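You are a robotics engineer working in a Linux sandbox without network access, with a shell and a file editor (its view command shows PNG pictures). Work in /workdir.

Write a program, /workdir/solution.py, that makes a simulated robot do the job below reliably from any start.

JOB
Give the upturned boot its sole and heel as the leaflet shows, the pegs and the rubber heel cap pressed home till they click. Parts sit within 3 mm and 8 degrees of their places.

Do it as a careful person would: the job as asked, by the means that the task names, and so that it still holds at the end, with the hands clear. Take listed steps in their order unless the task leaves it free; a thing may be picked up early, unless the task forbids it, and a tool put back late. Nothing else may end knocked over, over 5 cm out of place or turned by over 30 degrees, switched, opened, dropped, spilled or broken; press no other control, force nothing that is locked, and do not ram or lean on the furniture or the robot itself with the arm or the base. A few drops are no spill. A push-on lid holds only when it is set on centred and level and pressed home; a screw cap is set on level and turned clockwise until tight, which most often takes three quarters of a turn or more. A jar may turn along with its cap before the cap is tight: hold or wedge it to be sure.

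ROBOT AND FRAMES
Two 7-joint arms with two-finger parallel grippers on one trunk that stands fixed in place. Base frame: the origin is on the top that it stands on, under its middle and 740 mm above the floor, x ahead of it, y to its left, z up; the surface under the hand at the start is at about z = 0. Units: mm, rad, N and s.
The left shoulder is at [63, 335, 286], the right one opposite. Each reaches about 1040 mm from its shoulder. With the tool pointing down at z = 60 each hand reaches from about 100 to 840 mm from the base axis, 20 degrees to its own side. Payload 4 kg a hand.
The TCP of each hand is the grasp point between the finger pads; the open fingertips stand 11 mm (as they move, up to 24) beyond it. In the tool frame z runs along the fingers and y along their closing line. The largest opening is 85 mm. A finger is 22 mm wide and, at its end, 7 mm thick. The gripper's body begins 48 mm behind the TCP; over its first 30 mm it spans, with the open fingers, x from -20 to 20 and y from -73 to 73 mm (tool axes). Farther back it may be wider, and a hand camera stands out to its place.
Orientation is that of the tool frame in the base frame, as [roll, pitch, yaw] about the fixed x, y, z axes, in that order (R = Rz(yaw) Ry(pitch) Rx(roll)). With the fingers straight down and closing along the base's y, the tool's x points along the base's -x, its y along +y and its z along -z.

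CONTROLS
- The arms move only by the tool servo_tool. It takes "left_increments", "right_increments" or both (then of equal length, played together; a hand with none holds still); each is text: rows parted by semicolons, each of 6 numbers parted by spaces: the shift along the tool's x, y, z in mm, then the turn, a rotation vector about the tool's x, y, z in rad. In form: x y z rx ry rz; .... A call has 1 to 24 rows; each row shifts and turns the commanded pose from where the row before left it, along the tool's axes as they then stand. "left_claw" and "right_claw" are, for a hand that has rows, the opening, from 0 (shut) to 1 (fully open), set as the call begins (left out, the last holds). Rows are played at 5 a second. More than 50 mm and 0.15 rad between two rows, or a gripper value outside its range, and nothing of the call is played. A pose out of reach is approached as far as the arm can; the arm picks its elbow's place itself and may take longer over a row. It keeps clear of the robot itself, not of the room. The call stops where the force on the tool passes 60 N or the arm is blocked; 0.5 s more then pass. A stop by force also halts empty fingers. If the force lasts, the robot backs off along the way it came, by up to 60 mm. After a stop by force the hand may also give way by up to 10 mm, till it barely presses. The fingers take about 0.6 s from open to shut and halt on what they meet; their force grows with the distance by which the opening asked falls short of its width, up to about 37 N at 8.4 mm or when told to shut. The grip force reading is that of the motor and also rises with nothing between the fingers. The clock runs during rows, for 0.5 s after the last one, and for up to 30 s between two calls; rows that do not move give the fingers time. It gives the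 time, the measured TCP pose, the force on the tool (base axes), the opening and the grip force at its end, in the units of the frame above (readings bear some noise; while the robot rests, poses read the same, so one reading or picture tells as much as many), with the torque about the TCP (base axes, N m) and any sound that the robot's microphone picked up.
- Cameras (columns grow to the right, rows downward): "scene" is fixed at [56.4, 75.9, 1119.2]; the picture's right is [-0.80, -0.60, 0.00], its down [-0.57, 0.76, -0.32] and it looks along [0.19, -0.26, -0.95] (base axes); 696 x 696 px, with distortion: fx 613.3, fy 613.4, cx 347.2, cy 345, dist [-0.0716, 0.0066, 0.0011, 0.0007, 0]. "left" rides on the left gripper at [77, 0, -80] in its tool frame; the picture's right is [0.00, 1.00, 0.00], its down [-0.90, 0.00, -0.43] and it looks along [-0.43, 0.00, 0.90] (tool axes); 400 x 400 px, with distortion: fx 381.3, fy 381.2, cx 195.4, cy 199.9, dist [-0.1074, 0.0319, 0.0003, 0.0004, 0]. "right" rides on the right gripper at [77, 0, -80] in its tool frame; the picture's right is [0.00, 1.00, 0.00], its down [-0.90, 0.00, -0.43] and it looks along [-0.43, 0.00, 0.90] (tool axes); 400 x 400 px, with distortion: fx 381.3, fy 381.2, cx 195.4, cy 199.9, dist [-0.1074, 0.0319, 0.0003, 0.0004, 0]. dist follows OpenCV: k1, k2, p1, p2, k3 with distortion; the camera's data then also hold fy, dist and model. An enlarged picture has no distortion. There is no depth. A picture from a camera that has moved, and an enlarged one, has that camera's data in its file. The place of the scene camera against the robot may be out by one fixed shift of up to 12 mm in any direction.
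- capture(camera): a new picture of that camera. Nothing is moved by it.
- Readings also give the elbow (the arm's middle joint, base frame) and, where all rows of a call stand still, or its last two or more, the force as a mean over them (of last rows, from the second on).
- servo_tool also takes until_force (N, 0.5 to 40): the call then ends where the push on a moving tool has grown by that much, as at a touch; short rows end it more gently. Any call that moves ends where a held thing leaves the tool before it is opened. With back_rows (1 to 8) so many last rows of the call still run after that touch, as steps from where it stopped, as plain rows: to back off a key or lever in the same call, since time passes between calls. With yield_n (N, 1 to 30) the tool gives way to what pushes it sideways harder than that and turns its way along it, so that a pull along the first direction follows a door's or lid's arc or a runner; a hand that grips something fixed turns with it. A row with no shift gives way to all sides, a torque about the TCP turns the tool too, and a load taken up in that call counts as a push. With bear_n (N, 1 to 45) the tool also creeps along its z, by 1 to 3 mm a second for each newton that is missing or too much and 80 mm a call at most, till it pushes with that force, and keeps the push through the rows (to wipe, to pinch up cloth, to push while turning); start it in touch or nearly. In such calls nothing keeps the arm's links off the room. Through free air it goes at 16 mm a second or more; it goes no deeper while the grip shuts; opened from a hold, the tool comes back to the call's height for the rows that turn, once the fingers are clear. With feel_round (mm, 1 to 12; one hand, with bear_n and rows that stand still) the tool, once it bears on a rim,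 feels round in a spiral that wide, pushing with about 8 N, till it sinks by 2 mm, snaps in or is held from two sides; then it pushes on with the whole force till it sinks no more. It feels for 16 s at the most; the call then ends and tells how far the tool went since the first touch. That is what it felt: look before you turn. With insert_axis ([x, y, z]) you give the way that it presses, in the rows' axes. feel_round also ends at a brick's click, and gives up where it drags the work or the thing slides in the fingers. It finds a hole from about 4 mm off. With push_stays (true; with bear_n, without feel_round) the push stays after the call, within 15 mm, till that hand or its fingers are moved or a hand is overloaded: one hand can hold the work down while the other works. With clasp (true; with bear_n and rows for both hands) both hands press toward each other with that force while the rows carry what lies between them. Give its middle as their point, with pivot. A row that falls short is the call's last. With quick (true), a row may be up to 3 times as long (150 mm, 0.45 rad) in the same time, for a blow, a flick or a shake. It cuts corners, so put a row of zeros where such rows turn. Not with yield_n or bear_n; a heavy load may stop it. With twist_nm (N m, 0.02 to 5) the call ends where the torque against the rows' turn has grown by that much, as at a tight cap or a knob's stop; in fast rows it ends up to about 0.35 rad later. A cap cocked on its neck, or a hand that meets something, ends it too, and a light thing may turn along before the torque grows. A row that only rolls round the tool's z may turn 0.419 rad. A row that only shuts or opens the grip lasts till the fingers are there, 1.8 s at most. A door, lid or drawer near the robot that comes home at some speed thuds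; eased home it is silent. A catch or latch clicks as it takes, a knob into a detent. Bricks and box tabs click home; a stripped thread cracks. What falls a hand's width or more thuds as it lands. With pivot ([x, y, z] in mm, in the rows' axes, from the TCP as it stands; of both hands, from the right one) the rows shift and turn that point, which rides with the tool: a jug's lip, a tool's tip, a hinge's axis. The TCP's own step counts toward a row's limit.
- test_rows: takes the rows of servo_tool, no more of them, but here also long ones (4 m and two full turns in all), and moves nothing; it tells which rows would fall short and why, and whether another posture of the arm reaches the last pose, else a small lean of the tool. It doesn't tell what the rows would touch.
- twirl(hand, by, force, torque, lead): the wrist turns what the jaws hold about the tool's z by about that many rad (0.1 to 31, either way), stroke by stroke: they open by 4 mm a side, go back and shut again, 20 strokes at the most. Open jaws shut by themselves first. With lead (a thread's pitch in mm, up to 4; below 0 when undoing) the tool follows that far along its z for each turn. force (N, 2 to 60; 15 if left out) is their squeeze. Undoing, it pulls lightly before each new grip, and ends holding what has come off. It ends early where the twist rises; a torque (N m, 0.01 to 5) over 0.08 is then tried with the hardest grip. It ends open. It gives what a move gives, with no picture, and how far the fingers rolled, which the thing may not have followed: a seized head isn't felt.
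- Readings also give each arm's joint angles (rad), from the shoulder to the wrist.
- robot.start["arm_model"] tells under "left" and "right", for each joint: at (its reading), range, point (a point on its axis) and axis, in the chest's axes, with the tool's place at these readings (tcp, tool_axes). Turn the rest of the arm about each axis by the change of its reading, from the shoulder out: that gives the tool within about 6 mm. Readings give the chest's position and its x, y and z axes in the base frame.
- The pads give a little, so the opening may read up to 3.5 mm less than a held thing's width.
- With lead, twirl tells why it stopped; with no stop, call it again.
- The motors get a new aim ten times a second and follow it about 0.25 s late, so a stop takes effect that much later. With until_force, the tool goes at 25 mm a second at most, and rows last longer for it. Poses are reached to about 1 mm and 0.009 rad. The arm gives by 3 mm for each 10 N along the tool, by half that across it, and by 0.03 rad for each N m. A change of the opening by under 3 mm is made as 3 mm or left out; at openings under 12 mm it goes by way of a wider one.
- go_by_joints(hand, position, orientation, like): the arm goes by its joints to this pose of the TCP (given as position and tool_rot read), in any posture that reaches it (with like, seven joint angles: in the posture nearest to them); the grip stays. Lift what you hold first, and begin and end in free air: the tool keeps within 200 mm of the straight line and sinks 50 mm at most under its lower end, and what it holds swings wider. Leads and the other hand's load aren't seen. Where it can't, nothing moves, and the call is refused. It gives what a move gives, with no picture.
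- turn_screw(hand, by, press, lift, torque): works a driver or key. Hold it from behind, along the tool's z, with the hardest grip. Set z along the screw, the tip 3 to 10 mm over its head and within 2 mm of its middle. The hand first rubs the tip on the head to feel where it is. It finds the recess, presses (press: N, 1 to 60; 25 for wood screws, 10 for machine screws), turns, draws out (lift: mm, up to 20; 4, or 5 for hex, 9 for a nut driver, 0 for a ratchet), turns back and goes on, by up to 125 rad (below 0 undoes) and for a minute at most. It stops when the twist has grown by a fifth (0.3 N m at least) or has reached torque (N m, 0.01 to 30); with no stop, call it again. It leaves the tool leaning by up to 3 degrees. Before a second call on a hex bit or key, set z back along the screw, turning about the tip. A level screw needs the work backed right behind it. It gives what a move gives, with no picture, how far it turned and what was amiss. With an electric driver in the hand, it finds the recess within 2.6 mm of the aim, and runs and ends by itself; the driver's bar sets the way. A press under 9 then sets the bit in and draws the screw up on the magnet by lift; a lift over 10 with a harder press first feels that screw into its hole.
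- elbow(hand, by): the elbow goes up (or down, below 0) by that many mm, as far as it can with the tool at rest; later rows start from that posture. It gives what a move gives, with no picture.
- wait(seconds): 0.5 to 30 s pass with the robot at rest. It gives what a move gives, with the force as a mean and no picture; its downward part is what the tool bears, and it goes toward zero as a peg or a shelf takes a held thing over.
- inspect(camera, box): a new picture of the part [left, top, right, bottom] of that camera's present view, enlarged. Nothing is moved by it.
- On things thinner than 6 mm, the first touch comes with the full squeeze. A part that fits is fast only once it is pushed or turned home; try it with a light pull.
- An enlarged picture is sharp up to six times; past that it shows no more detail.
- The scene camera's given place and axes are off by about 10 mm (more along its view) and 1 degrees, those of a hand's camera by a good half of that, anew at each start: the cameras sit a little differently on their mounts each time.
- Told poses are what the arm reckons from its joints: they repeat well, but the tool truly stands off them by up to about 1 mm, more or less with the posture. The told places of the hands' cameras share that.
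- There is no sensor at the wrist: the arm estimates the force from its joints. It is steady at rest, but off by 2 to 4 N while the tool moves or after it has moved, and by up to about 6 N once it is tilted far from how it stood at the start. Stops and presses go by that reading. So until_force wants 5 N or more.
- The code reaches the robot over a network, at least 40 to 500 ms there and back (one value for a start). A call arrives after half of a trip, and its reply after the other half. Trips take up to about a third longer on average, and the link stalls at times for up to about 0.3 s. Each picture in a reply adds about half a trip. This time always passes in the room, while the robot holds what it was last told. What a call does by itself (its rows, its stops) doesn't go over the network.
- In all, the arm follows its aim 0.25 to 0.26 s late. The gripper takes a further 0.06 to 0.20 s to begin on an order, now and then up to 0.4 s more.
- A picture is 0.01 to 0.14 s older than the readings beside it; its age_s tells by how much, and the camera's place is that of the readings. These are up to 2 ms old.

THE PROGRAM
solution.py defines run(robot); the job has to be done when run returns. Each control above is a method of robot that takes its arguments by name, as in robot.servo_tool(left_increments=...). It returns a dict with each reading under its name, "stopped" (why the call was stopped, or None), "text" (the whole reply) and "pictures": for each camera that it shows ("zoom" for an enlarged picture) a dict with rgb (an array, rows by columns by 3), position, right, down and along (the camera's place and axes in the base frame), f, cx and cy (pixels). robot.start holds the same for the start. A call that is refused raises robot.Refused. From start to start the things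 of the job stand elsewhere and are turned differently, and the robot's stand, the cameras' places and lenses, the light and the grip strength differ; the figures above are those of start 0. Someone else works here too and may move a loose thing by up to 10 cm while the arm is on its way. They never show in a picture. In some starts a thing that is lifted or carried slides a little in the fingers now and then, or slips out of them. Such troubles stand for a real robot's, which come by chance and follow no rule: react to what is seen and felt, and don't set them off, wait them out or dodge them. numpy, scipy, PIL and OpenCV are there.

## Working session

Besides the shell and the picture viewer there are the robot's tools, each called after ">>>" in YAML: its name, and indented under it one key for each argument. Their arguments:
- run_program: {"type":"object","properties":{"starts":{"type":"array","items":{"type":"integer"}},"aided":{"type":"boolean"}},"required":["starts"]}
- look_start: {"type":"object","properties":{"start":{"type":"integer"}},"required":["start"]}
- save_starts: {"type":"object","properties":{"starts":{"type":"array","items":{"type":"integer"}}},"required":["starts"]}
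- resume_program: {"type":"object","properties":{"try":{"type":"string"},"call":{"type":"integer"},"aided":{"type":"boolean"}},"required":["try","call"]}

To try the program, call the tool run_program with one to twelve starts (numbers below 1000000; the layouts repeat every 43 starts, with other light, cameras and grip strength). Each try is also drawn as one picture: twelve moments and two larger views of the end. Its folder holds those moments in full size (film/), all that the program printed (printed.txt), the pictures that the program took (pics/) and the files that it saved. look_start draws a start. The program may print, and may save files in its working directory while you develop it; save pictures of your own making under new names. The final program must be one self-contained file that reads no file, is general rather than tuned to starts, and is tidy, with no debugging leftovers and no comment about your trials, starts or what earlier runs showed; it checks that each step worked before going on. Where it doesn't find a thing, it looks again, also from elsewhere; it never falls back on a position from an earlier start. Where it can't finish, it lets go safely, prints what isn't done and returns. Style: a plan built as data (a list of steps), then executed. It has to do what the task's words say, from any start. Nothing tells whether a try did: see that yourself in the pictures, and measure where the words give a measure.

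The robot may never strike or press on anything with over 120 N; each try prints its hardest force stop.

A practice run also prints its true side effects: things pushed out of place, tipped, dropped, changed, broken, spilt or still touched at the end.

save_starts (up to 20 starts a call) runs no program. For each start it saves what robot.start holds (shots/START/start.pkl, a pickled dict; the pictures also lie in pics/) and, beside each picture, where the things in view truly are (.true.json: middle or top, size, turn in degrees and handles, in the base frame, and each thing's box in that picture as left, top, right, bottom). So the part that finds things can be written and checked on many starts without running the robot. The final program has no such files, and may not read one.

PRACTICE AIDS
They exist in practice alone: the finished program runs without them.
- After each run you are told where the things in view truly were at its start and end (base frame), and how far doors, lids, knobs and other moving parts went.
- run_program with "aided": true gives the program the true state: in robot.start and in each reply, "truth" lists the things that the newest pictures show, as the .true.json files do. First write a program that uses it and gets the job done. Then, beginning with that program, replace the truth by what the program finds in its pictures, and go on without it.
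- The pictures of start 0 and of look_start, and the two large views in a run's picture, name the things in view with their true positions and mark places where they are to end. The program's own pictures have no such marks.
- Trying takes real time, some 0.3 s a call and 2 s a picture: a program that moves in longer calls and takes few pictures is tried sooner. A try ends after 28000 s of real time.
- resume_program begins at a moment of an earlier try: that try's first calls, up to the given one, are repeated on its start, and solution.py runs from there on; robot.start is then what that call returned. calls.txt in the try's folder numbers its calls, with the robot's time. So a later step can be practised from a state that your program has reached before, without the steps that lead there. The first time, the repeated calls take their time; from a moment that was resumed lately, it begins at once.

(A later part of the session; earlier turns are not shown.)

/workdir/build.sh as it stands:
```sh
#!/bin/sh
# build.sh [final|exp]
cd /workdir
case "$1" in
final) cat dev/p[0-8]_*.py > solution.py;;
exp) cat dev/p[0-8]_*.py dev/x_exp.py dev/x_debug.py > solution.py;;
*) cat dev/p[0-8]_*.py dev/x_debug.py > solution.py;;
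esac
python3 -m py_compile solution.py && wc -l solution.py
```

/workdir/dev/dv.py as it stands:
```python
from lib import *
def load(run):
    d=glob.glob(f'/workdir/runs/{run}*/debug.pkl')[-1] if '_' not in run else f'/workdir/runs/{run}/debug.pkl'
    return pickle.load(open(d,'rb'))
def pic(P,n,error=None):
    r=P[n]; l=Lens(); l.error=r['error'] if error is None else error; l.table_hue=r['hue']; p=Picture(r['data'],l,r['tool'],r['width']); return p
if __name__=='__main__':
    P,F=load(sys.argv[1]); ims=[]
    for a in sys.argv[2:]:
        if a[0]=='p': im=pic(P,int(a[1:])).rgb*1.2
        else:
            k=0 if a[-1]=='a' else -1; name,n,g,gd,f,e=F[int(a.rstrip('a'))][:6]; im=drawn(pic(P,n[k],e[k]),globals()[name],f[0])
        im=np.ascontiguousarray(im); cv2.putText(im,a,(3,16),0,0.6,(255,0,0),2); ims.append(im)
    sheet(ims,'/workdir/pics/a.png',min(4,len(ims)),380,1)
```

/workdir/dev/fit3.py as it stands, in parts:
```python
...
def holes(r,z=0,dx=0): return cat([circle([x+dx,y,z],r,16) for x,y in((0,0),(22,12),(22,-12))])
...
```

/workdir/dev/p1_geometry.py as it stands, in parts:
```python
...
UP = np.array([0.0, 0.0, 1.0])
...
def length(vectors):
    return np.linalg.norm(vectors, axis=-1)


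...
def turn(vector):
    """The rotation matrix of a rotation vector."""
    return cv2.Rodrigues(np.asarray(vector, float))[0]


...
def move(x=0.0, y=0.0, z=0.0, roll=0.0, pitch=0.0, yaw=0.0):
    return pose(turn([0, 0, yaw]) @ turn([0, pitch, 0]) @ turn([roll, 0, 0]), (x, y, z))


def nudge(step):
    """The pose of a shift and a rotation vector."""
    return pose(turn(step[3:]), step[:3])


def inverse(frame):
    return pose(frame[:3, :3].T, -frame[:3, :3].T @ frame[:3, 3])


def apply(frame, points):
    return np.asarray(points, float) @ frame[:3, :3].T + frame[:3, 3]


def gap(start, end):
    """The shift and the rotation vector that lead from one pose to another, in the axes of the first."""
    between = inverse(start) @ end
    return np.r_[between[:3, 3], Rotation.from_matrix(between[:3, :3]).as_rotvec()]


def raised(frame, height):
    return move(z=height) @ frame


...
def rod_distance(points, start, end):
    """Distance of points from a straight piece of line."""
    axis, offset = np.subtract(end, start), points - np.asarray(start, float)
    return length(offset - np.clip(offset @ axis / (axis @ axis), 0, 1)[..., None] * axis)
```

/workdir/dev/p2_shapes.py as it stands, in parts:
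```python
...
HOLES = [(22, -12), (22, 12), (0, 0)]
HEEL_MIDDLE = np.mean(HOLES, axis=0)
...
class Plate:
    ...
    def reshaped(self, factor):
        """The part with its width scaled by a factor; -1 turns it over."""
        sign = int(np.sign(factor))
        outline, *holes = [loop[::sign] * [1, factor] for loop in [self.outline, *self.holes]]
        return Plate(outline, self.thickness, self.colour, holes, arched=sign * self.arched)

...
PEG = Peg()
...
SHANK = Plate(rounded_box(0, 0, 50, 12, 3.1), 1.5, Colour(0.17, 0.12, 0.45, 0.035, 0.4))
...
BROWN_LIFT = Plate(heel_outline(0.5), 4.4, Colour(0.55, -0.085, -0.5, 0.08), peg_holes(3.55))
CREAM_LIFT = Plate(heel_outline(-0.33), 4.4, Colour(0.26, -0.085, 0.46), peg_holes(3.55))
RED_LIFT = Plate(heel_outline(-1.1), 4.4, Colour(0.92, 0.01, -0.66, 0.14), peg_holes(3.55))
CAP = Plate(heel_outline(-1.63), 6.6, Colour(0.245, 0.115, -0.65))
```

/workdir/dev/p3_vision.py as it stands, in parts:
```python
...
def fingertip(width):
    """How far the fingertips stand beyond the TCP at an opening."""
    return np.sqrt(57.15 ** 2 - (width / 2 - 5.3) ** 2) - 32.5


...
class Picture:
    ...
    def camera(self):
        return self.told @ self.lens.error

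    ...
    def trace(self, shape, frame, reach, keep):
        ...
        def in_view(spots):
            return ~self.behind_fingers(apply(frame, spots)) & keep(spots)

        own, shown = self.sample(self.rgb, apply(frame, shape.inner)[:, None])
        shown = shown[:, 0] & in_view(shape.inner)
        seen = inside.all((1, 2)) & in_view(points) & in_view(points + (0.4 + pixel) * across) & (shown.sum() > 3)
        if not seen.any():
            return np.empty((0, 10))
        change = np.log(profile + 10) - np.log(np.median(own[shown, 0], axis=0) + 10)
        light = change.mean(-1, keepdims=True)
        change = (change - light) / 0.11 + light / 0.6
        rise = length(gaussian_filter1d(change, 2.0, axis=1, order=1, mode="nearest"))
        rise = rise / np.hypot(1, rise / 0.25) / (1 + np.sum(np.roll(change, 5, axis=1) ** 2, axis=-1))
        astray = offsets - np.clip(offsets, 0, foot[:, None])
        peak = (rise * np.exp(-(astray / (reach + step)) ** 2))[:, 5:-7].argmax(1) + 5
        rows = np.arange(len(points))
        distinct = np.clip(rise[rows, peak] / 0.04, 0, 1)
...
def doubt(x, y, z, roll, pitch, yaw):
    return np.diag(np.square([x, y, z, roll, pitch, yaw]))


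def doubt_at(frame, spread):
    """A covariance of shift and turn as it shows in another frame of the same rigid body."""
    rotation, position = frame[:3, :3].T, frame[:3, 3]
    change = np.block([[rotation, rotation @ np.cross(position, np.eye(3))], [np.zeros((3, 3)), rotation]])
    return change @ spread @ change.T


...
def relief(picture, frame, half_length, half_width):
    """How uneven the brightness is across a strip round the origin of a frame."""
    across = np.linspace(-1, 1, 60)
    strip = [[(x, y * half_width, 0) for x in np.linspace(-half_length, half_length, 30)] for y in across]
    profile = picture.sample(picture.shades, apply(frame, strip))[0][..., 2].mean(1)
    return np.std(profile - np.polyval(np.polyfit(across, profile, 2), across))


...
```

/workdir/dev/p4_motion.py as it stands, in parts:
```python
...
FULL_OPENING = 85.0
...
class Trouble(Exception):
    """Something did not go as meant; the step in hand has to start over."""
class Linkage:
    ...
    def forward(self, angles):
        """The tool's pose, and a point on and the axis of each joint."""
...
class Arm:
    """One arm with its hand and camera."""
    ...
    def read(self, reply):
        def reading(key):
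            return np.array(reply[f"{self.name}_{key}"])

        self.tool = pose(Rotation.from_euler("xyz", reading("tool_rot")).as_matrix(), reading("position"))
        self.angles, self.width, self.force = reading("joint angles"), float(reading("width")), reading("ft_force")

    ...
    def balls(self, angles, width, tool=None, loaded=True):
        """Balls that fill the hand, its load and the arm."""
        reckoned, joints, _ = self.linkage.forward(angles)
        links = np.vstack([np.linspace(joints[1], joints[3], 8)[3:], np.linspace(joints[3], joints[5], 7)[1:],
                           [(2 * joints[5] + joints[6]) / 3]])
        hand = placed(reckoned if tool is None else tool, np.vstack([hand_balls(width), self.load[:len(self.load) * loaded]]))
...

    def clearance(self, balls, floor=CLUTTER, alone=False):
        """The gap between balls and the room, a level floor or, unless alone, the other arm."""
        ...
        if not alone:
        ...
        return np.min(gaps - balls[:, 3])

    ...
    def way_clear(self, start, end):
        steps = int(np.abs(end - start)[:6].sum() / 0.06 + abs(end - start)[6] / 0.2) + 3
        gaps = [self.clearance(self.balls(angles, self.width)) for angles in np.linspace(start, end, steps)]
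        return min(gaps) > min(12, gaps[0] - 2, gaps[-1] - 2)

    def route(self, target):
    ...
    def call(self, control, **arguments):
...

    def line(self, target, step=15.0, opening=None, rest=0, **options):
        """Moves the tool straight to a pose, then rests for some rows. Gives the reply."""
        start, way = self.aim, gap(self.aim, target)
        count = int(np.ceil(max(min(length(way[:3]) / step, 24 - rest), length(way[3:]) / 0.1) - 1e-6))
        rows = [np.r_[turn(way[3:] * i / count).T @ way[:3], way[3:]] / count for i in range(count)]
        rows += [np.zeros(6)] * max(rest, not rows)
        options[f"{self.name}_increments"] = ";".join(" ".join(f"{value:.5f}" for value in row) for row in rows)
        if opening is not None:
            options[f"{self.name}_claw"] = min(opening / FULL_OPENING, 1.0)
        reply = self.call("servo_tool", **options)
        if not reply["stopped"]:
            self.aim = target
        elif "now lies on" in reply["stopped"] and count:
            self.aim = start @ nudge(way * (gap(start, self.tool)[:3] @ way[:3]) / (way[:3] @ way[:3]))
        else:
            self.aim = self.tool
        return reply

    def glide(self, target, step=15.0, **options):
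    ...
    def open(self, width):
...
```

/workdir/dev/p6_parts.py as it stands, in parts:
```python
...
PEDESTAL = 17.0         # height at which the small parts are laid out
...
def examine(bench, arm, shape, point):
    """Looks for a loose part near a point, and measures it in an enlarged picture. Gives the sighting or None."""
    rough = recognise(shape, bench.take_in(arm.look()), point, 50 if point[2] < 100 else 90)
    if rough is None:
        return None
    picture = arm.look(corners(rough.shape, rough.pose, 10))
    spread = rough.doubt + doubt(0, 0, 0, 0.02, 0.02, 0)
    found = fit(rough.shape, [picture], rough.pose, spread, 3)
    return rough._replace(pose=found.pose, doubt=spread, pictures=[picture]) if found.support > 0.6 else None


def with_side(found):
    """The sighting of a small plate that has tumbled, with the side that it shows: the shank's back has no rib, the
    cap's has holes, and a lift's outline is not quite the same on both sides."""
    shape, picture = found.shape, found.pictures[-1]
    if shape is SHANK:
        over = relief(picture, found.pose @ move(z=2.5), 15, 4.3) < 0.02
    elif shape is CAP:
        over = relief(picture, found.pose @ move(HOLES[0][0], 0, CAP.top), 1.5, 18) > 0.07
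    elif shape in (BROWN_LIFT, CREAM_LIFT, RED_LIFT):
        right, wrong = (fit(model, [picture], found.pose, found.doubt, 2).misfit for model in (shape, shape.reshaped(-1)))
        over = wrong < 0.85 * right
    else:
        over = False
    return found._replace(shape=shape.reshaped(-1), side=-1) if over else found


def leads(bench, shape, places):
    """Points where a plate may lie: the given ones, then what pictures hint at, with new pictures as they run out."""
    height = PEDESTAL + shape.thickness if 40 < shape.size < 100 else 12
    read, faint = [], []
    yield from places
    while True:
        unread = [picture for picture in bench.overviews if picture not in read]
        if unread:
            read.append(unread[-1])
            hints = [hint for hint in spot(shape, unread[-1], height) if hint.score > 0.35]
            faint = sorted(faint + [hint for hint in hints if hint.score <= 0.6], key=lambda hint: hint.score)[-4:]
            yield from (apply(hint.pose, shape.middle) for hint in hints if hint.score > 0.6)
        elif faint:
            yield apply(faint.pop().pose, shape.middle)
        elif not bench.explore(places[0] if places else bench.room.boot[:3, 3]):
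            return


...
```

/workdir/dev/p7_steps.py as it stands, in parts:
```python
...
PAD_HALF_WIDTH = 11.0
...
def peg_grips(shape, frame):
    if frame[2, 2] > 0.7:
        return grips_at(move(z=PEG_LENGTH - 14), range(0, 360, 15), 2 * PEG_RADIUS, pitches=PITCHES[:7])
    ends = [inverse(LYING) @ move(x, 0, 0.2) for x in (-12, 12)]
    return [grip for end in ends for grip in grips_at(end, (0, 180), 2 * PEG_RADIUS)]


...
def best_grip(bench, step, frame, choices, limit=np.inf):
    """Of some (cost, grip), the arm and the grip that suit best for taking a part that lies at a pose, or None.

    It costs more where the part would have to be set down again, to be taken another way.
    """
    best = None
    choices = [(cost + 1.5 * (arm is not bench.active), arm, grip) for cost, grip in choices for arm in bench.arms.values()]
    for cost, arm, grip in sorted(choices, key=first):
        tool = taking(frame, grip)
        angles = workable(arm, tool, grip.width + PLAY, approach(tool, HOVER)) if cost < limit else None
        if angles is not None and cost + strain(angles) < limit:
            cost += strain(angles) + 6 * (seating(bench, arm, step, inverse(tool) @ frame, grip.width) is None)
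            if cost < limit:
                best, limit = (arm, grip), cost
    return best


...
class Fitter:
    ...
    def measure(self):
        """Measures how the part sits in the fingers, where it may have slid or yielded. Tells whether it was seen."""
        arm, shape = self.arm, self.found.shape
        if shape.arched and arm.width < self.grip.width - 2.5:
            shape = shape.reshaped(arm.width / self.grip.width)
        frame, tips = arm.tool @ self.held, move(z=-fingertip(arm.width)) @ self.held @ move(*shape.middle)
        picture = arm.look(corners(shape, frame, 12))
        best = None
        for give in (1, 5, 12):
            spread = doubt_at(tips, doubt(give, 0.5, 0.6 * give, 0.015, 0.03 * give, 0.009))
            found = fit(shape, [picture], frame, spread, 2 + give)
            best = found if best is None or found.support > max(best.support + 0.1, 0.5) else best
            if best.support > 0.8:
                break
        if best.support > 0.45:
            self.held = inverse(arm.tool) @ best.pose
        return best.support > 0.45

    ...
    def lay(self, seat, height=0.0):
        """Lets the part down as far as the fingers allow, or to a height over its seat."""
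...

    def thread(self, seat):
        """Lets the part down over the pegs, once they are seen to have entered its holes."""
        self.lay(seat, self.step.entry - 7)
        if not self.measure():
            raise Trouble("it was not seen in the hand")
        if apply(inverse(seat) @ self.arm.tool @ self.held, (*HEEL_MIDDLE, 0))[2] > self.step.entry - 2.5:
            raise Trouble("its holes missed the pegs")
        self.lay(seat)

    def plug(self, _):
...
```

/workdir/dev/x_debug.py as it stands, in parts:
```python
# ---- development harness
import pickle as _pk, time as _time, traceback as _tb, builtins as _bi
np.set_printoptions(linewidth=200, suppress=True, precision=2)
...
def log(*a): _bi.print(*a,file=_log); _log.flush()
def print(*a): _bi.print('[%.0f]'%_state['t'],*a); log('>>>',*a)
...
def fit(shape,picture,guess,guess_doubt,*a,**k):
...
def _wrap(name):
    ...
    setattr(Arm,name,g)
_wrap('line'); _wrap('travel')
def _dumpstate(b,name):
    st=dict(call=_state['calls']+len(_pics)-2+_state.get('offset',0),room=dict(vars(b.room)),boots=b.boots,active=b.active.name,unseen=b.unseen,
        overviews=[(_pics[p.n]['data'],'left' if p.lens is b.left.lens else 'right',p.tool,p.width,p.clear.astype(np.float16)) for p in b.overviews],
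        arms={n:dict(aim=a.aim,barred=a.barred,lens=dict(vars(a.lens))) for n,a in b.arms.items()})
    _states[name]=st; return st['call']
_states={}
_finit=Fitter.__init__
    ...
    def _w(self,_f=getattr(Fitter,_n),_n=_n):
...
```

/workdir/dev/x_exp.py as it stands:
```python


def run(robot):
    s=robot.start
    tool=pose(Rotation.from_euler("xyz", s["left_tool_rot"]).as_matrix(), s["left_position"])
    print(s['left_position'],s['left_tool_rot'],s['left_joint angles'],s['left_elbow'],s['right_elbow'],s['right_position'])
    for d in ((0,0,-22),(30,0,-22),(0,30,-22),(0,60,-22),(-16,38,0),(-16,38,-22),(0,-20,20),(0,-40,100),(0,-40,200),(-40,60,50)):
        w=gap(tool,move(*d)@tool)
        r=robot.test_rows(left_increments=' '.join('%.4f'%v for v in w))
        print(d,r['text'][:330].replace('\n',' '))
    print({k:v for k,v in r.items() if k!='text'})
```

```bash
cd /workdir && python3 - <<'E'
import re
def sub(path, old, new, count=1):
    s=open(path).read()
    assert old in s, (path, old)
    open(path,'w').write(s.replace(old,new,count))
# block height, side test, clamp to table
sub('dev/p6_parts.py','''    height = PEDESTAL + shape.thickness if 40 < shape.size < 100 else 12
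''','''    height = PEDESTAL + shape.thickness if 40 < shape.size < 100 else max(shape.top, 12)
''')
sub('dev/p6_parts.py','''    shape, picture = found.shape, found.pictures[-1]
    if shape is SHANK:
        over = relief(picture, found.pose @ move(z=2.5), 15, 4.3) < 0.02
    elif shape is CAP:
        over = relief(picture, found.pose @ move(HOLES[0][0], 0, CAP.top), 1.5, 18) > 0.07
    elif shape in (BROWN_LIFT, CREAM_LIFT, RED_LIFT):
        right, wrong = (fit(model, [picture], found.pose, found.doubt, 2).misfit for model in (shape, shape.reshaped(-1)))
''','''    shape, _, frame, spread, pictures = found
    if shape is SHANK:
        over = relief(pictures[0], frame @ move(z=2.5), 15, 4.3) < 0.02
    elif shape is CAP:
        over = relief(pictures[0], frame @ move(HOLES[0][0], 0, CAP.top), 1.5, 18) > 0.07
    elif shape in (BROWN_LIFT, CREAM_LIFT, RED_LIFT):
        right, wrong = (fit(model, pictures, frame, spread, 2).misfit for model in (shape, shape.reshaped(-1)))
''')
sub('dev/p6_parts.py','''    return rough._replace(pose=found.pose, doubt=spread, pictures=[picture]) if found.support > 0.6 else None
''','''    ray = picture.camera[:3, 3] - apply(found.pose, rough.shape.middle)
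    sunk = max(2 - apply(found.pose, rough.shape.inner)[:, 2].min(), 0)
    frame = move(*sunk * ray / ray[2]) @ found.pose
    return rough._replace(pose=frame, doubt=spread, pictures=[picture]) if found.support > 0.6 else None
''')
# own colour
sub('dev/p3_vision.py','np.log(np.median(own[shown, 0], axis=0) + 10)','np.log(np.percentile(own[shown, 0], 85 if shape is PEG else 50, axis=0) + 10)')
# follow / line
sub('dev/p4_motion.py','''    def line(self, target, step=15.0, opening=None, rest=0, **options):
        """Moves the tool straight to a pose, then rests for some rows. Gives the reply."""
        start, way = self.aim, gap(self.aim, target)
        count = int(np.ceil(max(min(length(way[:3]) / step, 24 - rest), length(way[3:]) / 0.1) - 1e-6))
        rows = [np.r_[turn(way[3:] * i / count).T @ way[:3], way[3:]] / count for i in range(count)]
        rows += [np.zeros(6)] * max(rest, not rows)
        options[f"{self.name}_increments"] = ";".join(" ".join(f"{value:.5f}" for value in row) for row in rows)
        if opening is not None:
            options[f"{self.name}_claw"] = min(opening / FULL_OPENING, 1.0)
        reply = self.call("servo_tool", **options)
        if not reply["stopped"]:
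            self.aim = target
        elif "now lies on" in reply["stopped"] and count:
            self.aim = start @ nudge(way * (gap(start, self.tool)[:3] @ way[:3]) / (way[:3] @ way[:3]))
        else:
            self.aim = self.tool
        return reply
''','''    def follow(self, poses, opening=None, **options):
        """Moves the tool through some poses, a row to each. Gives the reply."""
        rows = [gap(start, end) for start, end in zip([self.aim] + poses, poses)]
        options[f"{self.name}_increments"] = ";".join(" ".join(f"{value:.5f}" for value in row) for row in rows)
        if opening is not None:
            options[f"{self.name}_claw"] = min(opening / FULL_OPENING, 1.0)
        reply = self.call("servo_tool", **options)
        self.aim = self.tool if reply["stopped"] else poses[-1]
        return reply

    def line(self, target, step=15.0, rest=0, **options):
        """Moves the tool straight to a pose, then rests for some rows. Gives the reply."""
        start, way = self.aim, gap(self.aim, target)
        count = int(np.ceil(max(min(length(way[:3]) / step, 24 - rest), length(way[3:]) / 0.1) - 1e-6))
        poses = [start @ nudge(way * (i + 1) / count) for i in range(count)]
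        reply = self.follow(poses + [target] * max(rest, not poses), **options)
        if "now lies on" in str(reply["stopped"]) and count:
            self.aim = start @ nudge(way * (gap(start, self.tool)[:3] @ way[:3]) / (way[:3] @ way[:3]))
        return reply
''')
sub('dev/p4_motion.py','''        gaps = [self.clearance(self.balls(angles, self.width)) for angles in np.linspace(start, end, steps)]
        return min(gaps) > min(12, gaps[0] - 2, gaps[-1] - 2)
''','''        postures = np.linspace(start, end, steps)
        way = np.array([self.linkage.forward(angles)[0][:3, 3] for angles in postures])
        if rod_distance(way, way[0], way[-1] + 1e-3).max() > 180 or way[:, 2].min() < min(way[[0, -1], 2]) - 40:
            return False
        gaps = [self.clearance(self.balls(angles, self.width)) for angles in postures]
        return min(gaps) > min(12, gaps[0] - 2, gaps[-1] - 2)
''')
sub('dev/p7_steps.py','move(x, 0, 0.2) for x in (-12, 12)','move(x, 0, -1.5) for x in (-12, 12)')
sub('dev/p7_steps.py','''            spread = doubt_at(tips, doubt(give, 0.5, 0.6 * give, 0.015, 0.03 * give, 0.009))
''','''            x, _, z = give * (0.45 + 0.55 * np.abs(arm.tool[2, :3]))
            spread = doubt_at(tips, doubt(x + 0.4, 0.5, z, 0.015, 0.03 * give, 0.009))
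''')
sub('dev/p7_steps.py','''    def thread(self, seat):
        """Lets the part down over the pegs, once they are seen to have entered its holes."""
        self.lay(seat, self.step.entry - 7)
        if not self.measure():
            raise Trouble("it was not seen in the hand")
        if apply(inverse(seat) @ self.arm.tool @ self.held, (*HEEL_MIDDLE, 0))[2] > self.step.entry - 2.5:
            raise Trouble("its holes missed the pegs")
        self.lay(seat)
''','''    def is_threaded(self, seat):
        if not self.measure():
            raise Trouble("it was not seen in the hand")
        return apply(inverse(seat) @ self.arm.tool @ self.held, (*HOLES[0], 0))[2] < self.step.entry - 2.5

    def thread(self, seat):
        """Lets the part down over the pegs. Where it catches on their tops it is moved round in small circles."""
        self.lay(seat, self.step.entry - 5)
        if not self.is_threaded(seat):
            start, end = self.arm.aim, raised(seat @ inverse(self.held), self.step.entry - 5)
            self.arm.follow([move(*radius * turn(1.05 * row * UP)[0]) @ start @ nudge(gap(start, end) * min(row / 10, 1))
                             for row, radius in enumerate([1.2] * 7 + [1.8] * 12 + [1, 0])])
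            if not self.is_threaded(seat):
                raise Trouble("its holes missed the pegs")
        self.lay(seat)
''')
sub('dev/x_debug.py',"_wrap('line'); _wrap('travel')","""_wrap('line'); _wrap('travel')
_follow=Arm.follow
def _fo(self,poses,**k):
    r=_follow(self,poses,**k)
    if len(poses)==21 and not k: print('wiggle',gap(poses[-1],self.tool).round(2),self.force.round(0),r['stopped'])
    return r
Arm.follow=_fo""")
sub('dev/x_debug.py',"import pickle as _pk,","import warnings as _w; _w.simplefilter('ignore')\nimport pickle as _pk,")
E
./build.sh; cat dev/refit.py; cat dev/lib.py | head -40
```

```text
1729 solution.py
from dv import *
P,F=load(sys.argv[1]); ims=[]
for i in (map(int,sys.argv[2:]) if len(sys.argv)>2 else range(len(F))):
    name,n,g,gd,f,e=F[i][:6]; s=globals()[name]; p=[pic(P,a,b) for a,b in zip(n,e)]
    reach=F[i][6] if len(F[i])>6 else 3
    r=fit(s,p,g,gd,reach); print(i,name,'old %.2f new %.2f'%(f[2],r.support),gap(f[0]@move(*s.middle),r.pose@move(*s.middle))*[1,1,1,57,57,57])
import sys,glob,pickle,json,time
sys.path.insert(0,'/workdir/dev')
for f in sorted(glob.glob('/workdir/dev/p[0-8]_*.py')): exec(compile(open(f).read(),f,'exec'))
np.set_printoptions(linewidth=200,suppress=True,precision=2)
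from vd import sheet
from truth import truth
def drawn(p,shape,T,col=(0,255,255)):
    im=p.rgb.copy()*1.2; P=shape.edges(apply(inverse(T),p.camera[:3,3]))[0]
    for u in p.project(apply(T,P)): cv2.circle(im,tuple(np.round(u*8).astype(int).tolist()),6,col,-1,cv2.LINE_AA,3)
    return im
def show(T): return '(%.2f %.2f %.2f | %.2f %.2f %.2f)'%(*T[:3,3],*np.degrees(Rotation.from_matrix(T[:3,:3]).as_euler('xyz')))
NAMES={'leather midsole':MIDSOLE,'rubber outsole':OUTSOLE,'brown heel lift':BROWN_LIFT,'cream heel lift':CREAM_LIFT,'red heel lift':RED_LIFT,'steel shank':SHANK,'cork filler':CORK,'rubber heel cap':CAP}
```

```bash
cd /workdir/dev && python3 refit.py 024_start17 44 45 46 70 71 72; python3 refit.py 024_start10 22 23 24 25 26 27 28 29 30 31 32 37; grep -h "beech peg" ../shots/17/pics/*.true.json ../shots/17/*.true.json 2>/dev/null | head -c 600; python3 - <<'E'
import json,glob
f=glob.glob('/workdir/shots/17/**/000_scene.true.json',recursive=True)[0]
d=json.load(open(f)); 
for t in (d if isinstance(d,list) else d.get('things',d)): print(t)
E
```

```text
44 PEG old 0.87 new 0.71 [-0.03  0.18 -0.   -0.16 -0.22  0.  ]
45 PEG old 0.16 new 0.74 [ 0.01  0.06  0.01 -0.34 -0.18  0.  ]
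46 PEG old 0.95 new 0.94 [  2.7   -2.18  -2.64  -1.84 -28.96   0.55]
70 PEG old 0.76 new 0.62 [ 1.11 -0.06  0.1  -0.04  3.74  0.  ]
71 PEG old 0.84 new 0.68 [-0.05 -0.   -0.1  -0.02  0.5  -0.  ]
72 PEG old 0.84 new 0.65 [-1.91 -0.05 -3.11  0.14 -4.84 -0.01]
22 PEG old 1.00 new 0.79 [-0.07 -0.07  0.02  0.3  -0.26  0.01]
23 PEG old 0.75 new 0.75 [ 0.02  0.08 -0.02 -0.2   0.08 -0.01]
24 PEG old 0.75 new 0.70 [ -2.73  -0.62   2.82   4.83 -18.1    0.1 ]
25 PEG old 0.75 new 0.73 [  0.1    0.29  -0.06  10.1  -41.25   0.04]
26 PEG old 0.88 new 0.65 [-0.06  0.04 -0.01 -0.27 -0.42 -0.02]
27 PEG old 0.47 new 0.69 [ 0.42  0.06 -0.34 -0.36  2.08 -0.01]
28 PEG old 0.69 new 1.00 [ -4.83  -1.18   2.3    6.58 -26.03   0.35]
29 PEG old 0.82 new 0.86 [12.86  3.17 -3.08 -3.53 10.09 -0.25]
30 PEG old 0.64 new 0.70 [ 0.1  -1.03 -0.    1.42 -0.87  0.32]
31 PEG old 0.79 new 0.79 [-0.05 -0.02 -0.04 -0.03  0.06 -0.  ]
32 PEG old 0.79 new 0.79 [-0.06 -0.02 -0.06 -0.   -0.01 -0.  ]
37 PEG old 1.00 new 1.00 [ 0.    0.    0.    0.01 -0.02 -0.  ]
{"time_s": 0.0, "things": [{"name": "leather midsole", "centre": [174.0, 90.0, 5.0], "size": [186.0, 65.0, 14.0], "yaw": -56.0, "tilt": 2, "foot_top_z": [-5.0, 16.0]}, {"name": "rubber outsole", "centre": [292.0, 308.0, 12.0], "size": [186.0, 65.0, 14.0], "yaw": 52.0, "tilt": 4, "foot_top_z": [-1.0, 26.0]}, {"name": "brown heel lift", "centre": [465.0, -338.0, 19.0], "size": [49.0, 51.0, 4.0], "yaw": -93.0, "tilt": 0, "foot_top_z": [17.0, 22.0]}, {"name": "cream heel lift", "centre": [473.0, -169.0, 19.0], "size": [48.0, 50.0, 4.0], "yaw": -93.0, "tilt": 0, "foot_top_z": [17.0, 22.0], "box": [{'name': 'leather midsole', 'centre': [174.0, 90.0, 5.0], 'size': [186.0, 65.0, 14.0], 'yaw': -56.0, 'tilt': 2, 'foot_top_z': [-5.0, 16.0], 'box': [207, 375, 317, 426]}
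{'name': 'rubber outsole', 'centre': [292.0, 308.0, 12.0], 'size': [186.0, 65.0, 14.0], 'yaw': 52.0, 'tilt': 4, 'foot_top_z': [-1.0, 26.0], 'box': [139, 251, 206, 343]}
{'name': 'brown heel lift', 'centre': [465.0, -338.0, 19.0], 'size': [49.0, 51.0, 4.0], 'yaw': -93.0, 'tilt': 0, 'foot_top_z': [17.0, 22.0], 'box': [546, 315, 579, 348]}
{'name': 'cream heel lift', 'centre': [473.0, -169.0, 19.0], 'size': [48.0, 50.0, 4.0], 'yaw': -93.0, 'tilt': 0, 'foot_top_z': [17.0, 22.0], 'box': [453, 279, 485, 309]}
{'name': 'red heel lift', 'centre': [469.0, -254.0, 19.0], 'size': [48.0, 48.0, 4.0], 'yaw': -93.0, 'tilt': 0, 'foot_top_z': [17.0, 22.0], 'box': [500, 297, 532, 327]}
{'name': 'steel shank', 'centre': [373.0, -165.0, 19.0], 'size': [50.0, 12.0, 4.0], 'yaw': -93.0, 'tilt': 0, 'foot_top_z': [17.0, 21.0], 'box': [432, 335, 461, 352]}
{'name': 'cork filler', 'centre': [369.0, -250.0, 19.0], 'size': [42.0, 40.0, 4.0], 'yaw': -93.0, 'tilt': 0, 'foot_top_z': [17.0, 21.0], 'box': [480, 348, 509, 377]}
{'name': 'beech peg', 'centre': [240.0, -117.0, 21.0], 'size': [6.0, 6.0, 34.0], 'yaw': -87.0, 'tilt': 0, 'foot_top_z': [4.0, 39.0], 'box': [391, 403, 395, 409]}
{'name': 'beech peg', 'centre': [242.0, -157.0, 21.0], 'size': [6.0, 6.0, 34.0], 'yaw': -87.0, 'tilt': 0, 'foot_top_z': [4.0, 39.0], 'box': [414, 410, 419, 416]}
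{'name': 'beech peg', 'centre': [244.0, -197.0, 21.0], 'size': [6.0, 6.0, 34.0], 'yaw': -87.0, 'tilt': 0, 'foot_top_z': [4.0, 39.0], 'box': [438, 417, 443, 424]}
{'name': 'rubber heel cap', 'centre': [365.0, -335.0, 21.0], 'size': [47.0, 47.0, 7.0], 'yaw': -93.0, 'tilt': 0, 'foot_top_z': [17.0, 24.0], 'box': [528, 368, 560, 400]}
{'name': 'leaflet', 'centre': [641.0, 67.0, 133.0], 'size': [420.0, 193.0, 265.0], 'yaw': -90.0, 'tilt': 0, 'foot_top_z': [0.0, 265.0], 'box': [246, 43, 522, 254]}
{'name': 'spindle', 'centre': [396.0, -806.0, 24.0], 'size': [240.0, 26.0, 26.0], 'yaw': -90.0, 'tilt': 9, 'foot_top_z': [9.0, 39.0]}
```

```bash
cd /workdir && python3 - <<'E'
def sub(path, old, new, count=1):
    s=open(path).read()
    assert old in s, (path, old)
    open(path,'w').write(s.replace(old,new,count))
sub('dev/p3_vision.py','np.log(np.percentile(own[shown, 0], 85 if shape is PEG else 50, axis=0) + 10)','np.log(np.median(own[shown, 0], axis=0) + 10)')
sub('dev/p7_steps.py','''        best = None
        for give in (1, 5, 12):
            x, _, z = give * (0.45 + 0.55 * np.abs(arm.tool[2, :3]))
            spread = doubt_at(tips, doubt(x + 0.4, 0.5, z, 0.015, 0.03 * give, 0.009))
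            found = fit(shape, [picture], frame, spread, 2 + give)
''','''
        def off_the_pads(points):
            x, _, z = np.moveaxis(apply(self.held, points), -1, 0)
            return (np.abs(x) > PAD_HALF_WIDTH + 2) | (z > fingertip(arm.width) + 2)

        best = None
        for give in (0, 5, 12):
            x, _, z = give * np.abs(arm.tool[2, :3])
            if shape is PEG:
                spread, keep = doubt(0.6 + x, 0.4, 0.6 + z, 0.01, 0.01, 0.01), off_the_pads
            else:
                spread, keep = doubt(1 + give, 0.5, 0.6 + 0.6 * give, 0.015, 0.03 + 0.03 * give, 0.009), everywhere
            found = fit(shape, [picture], frame, doubt_at(tips, spread), 3 + give, keep)
''')
E
./build.sh
```

```text
1737 solution.py
```

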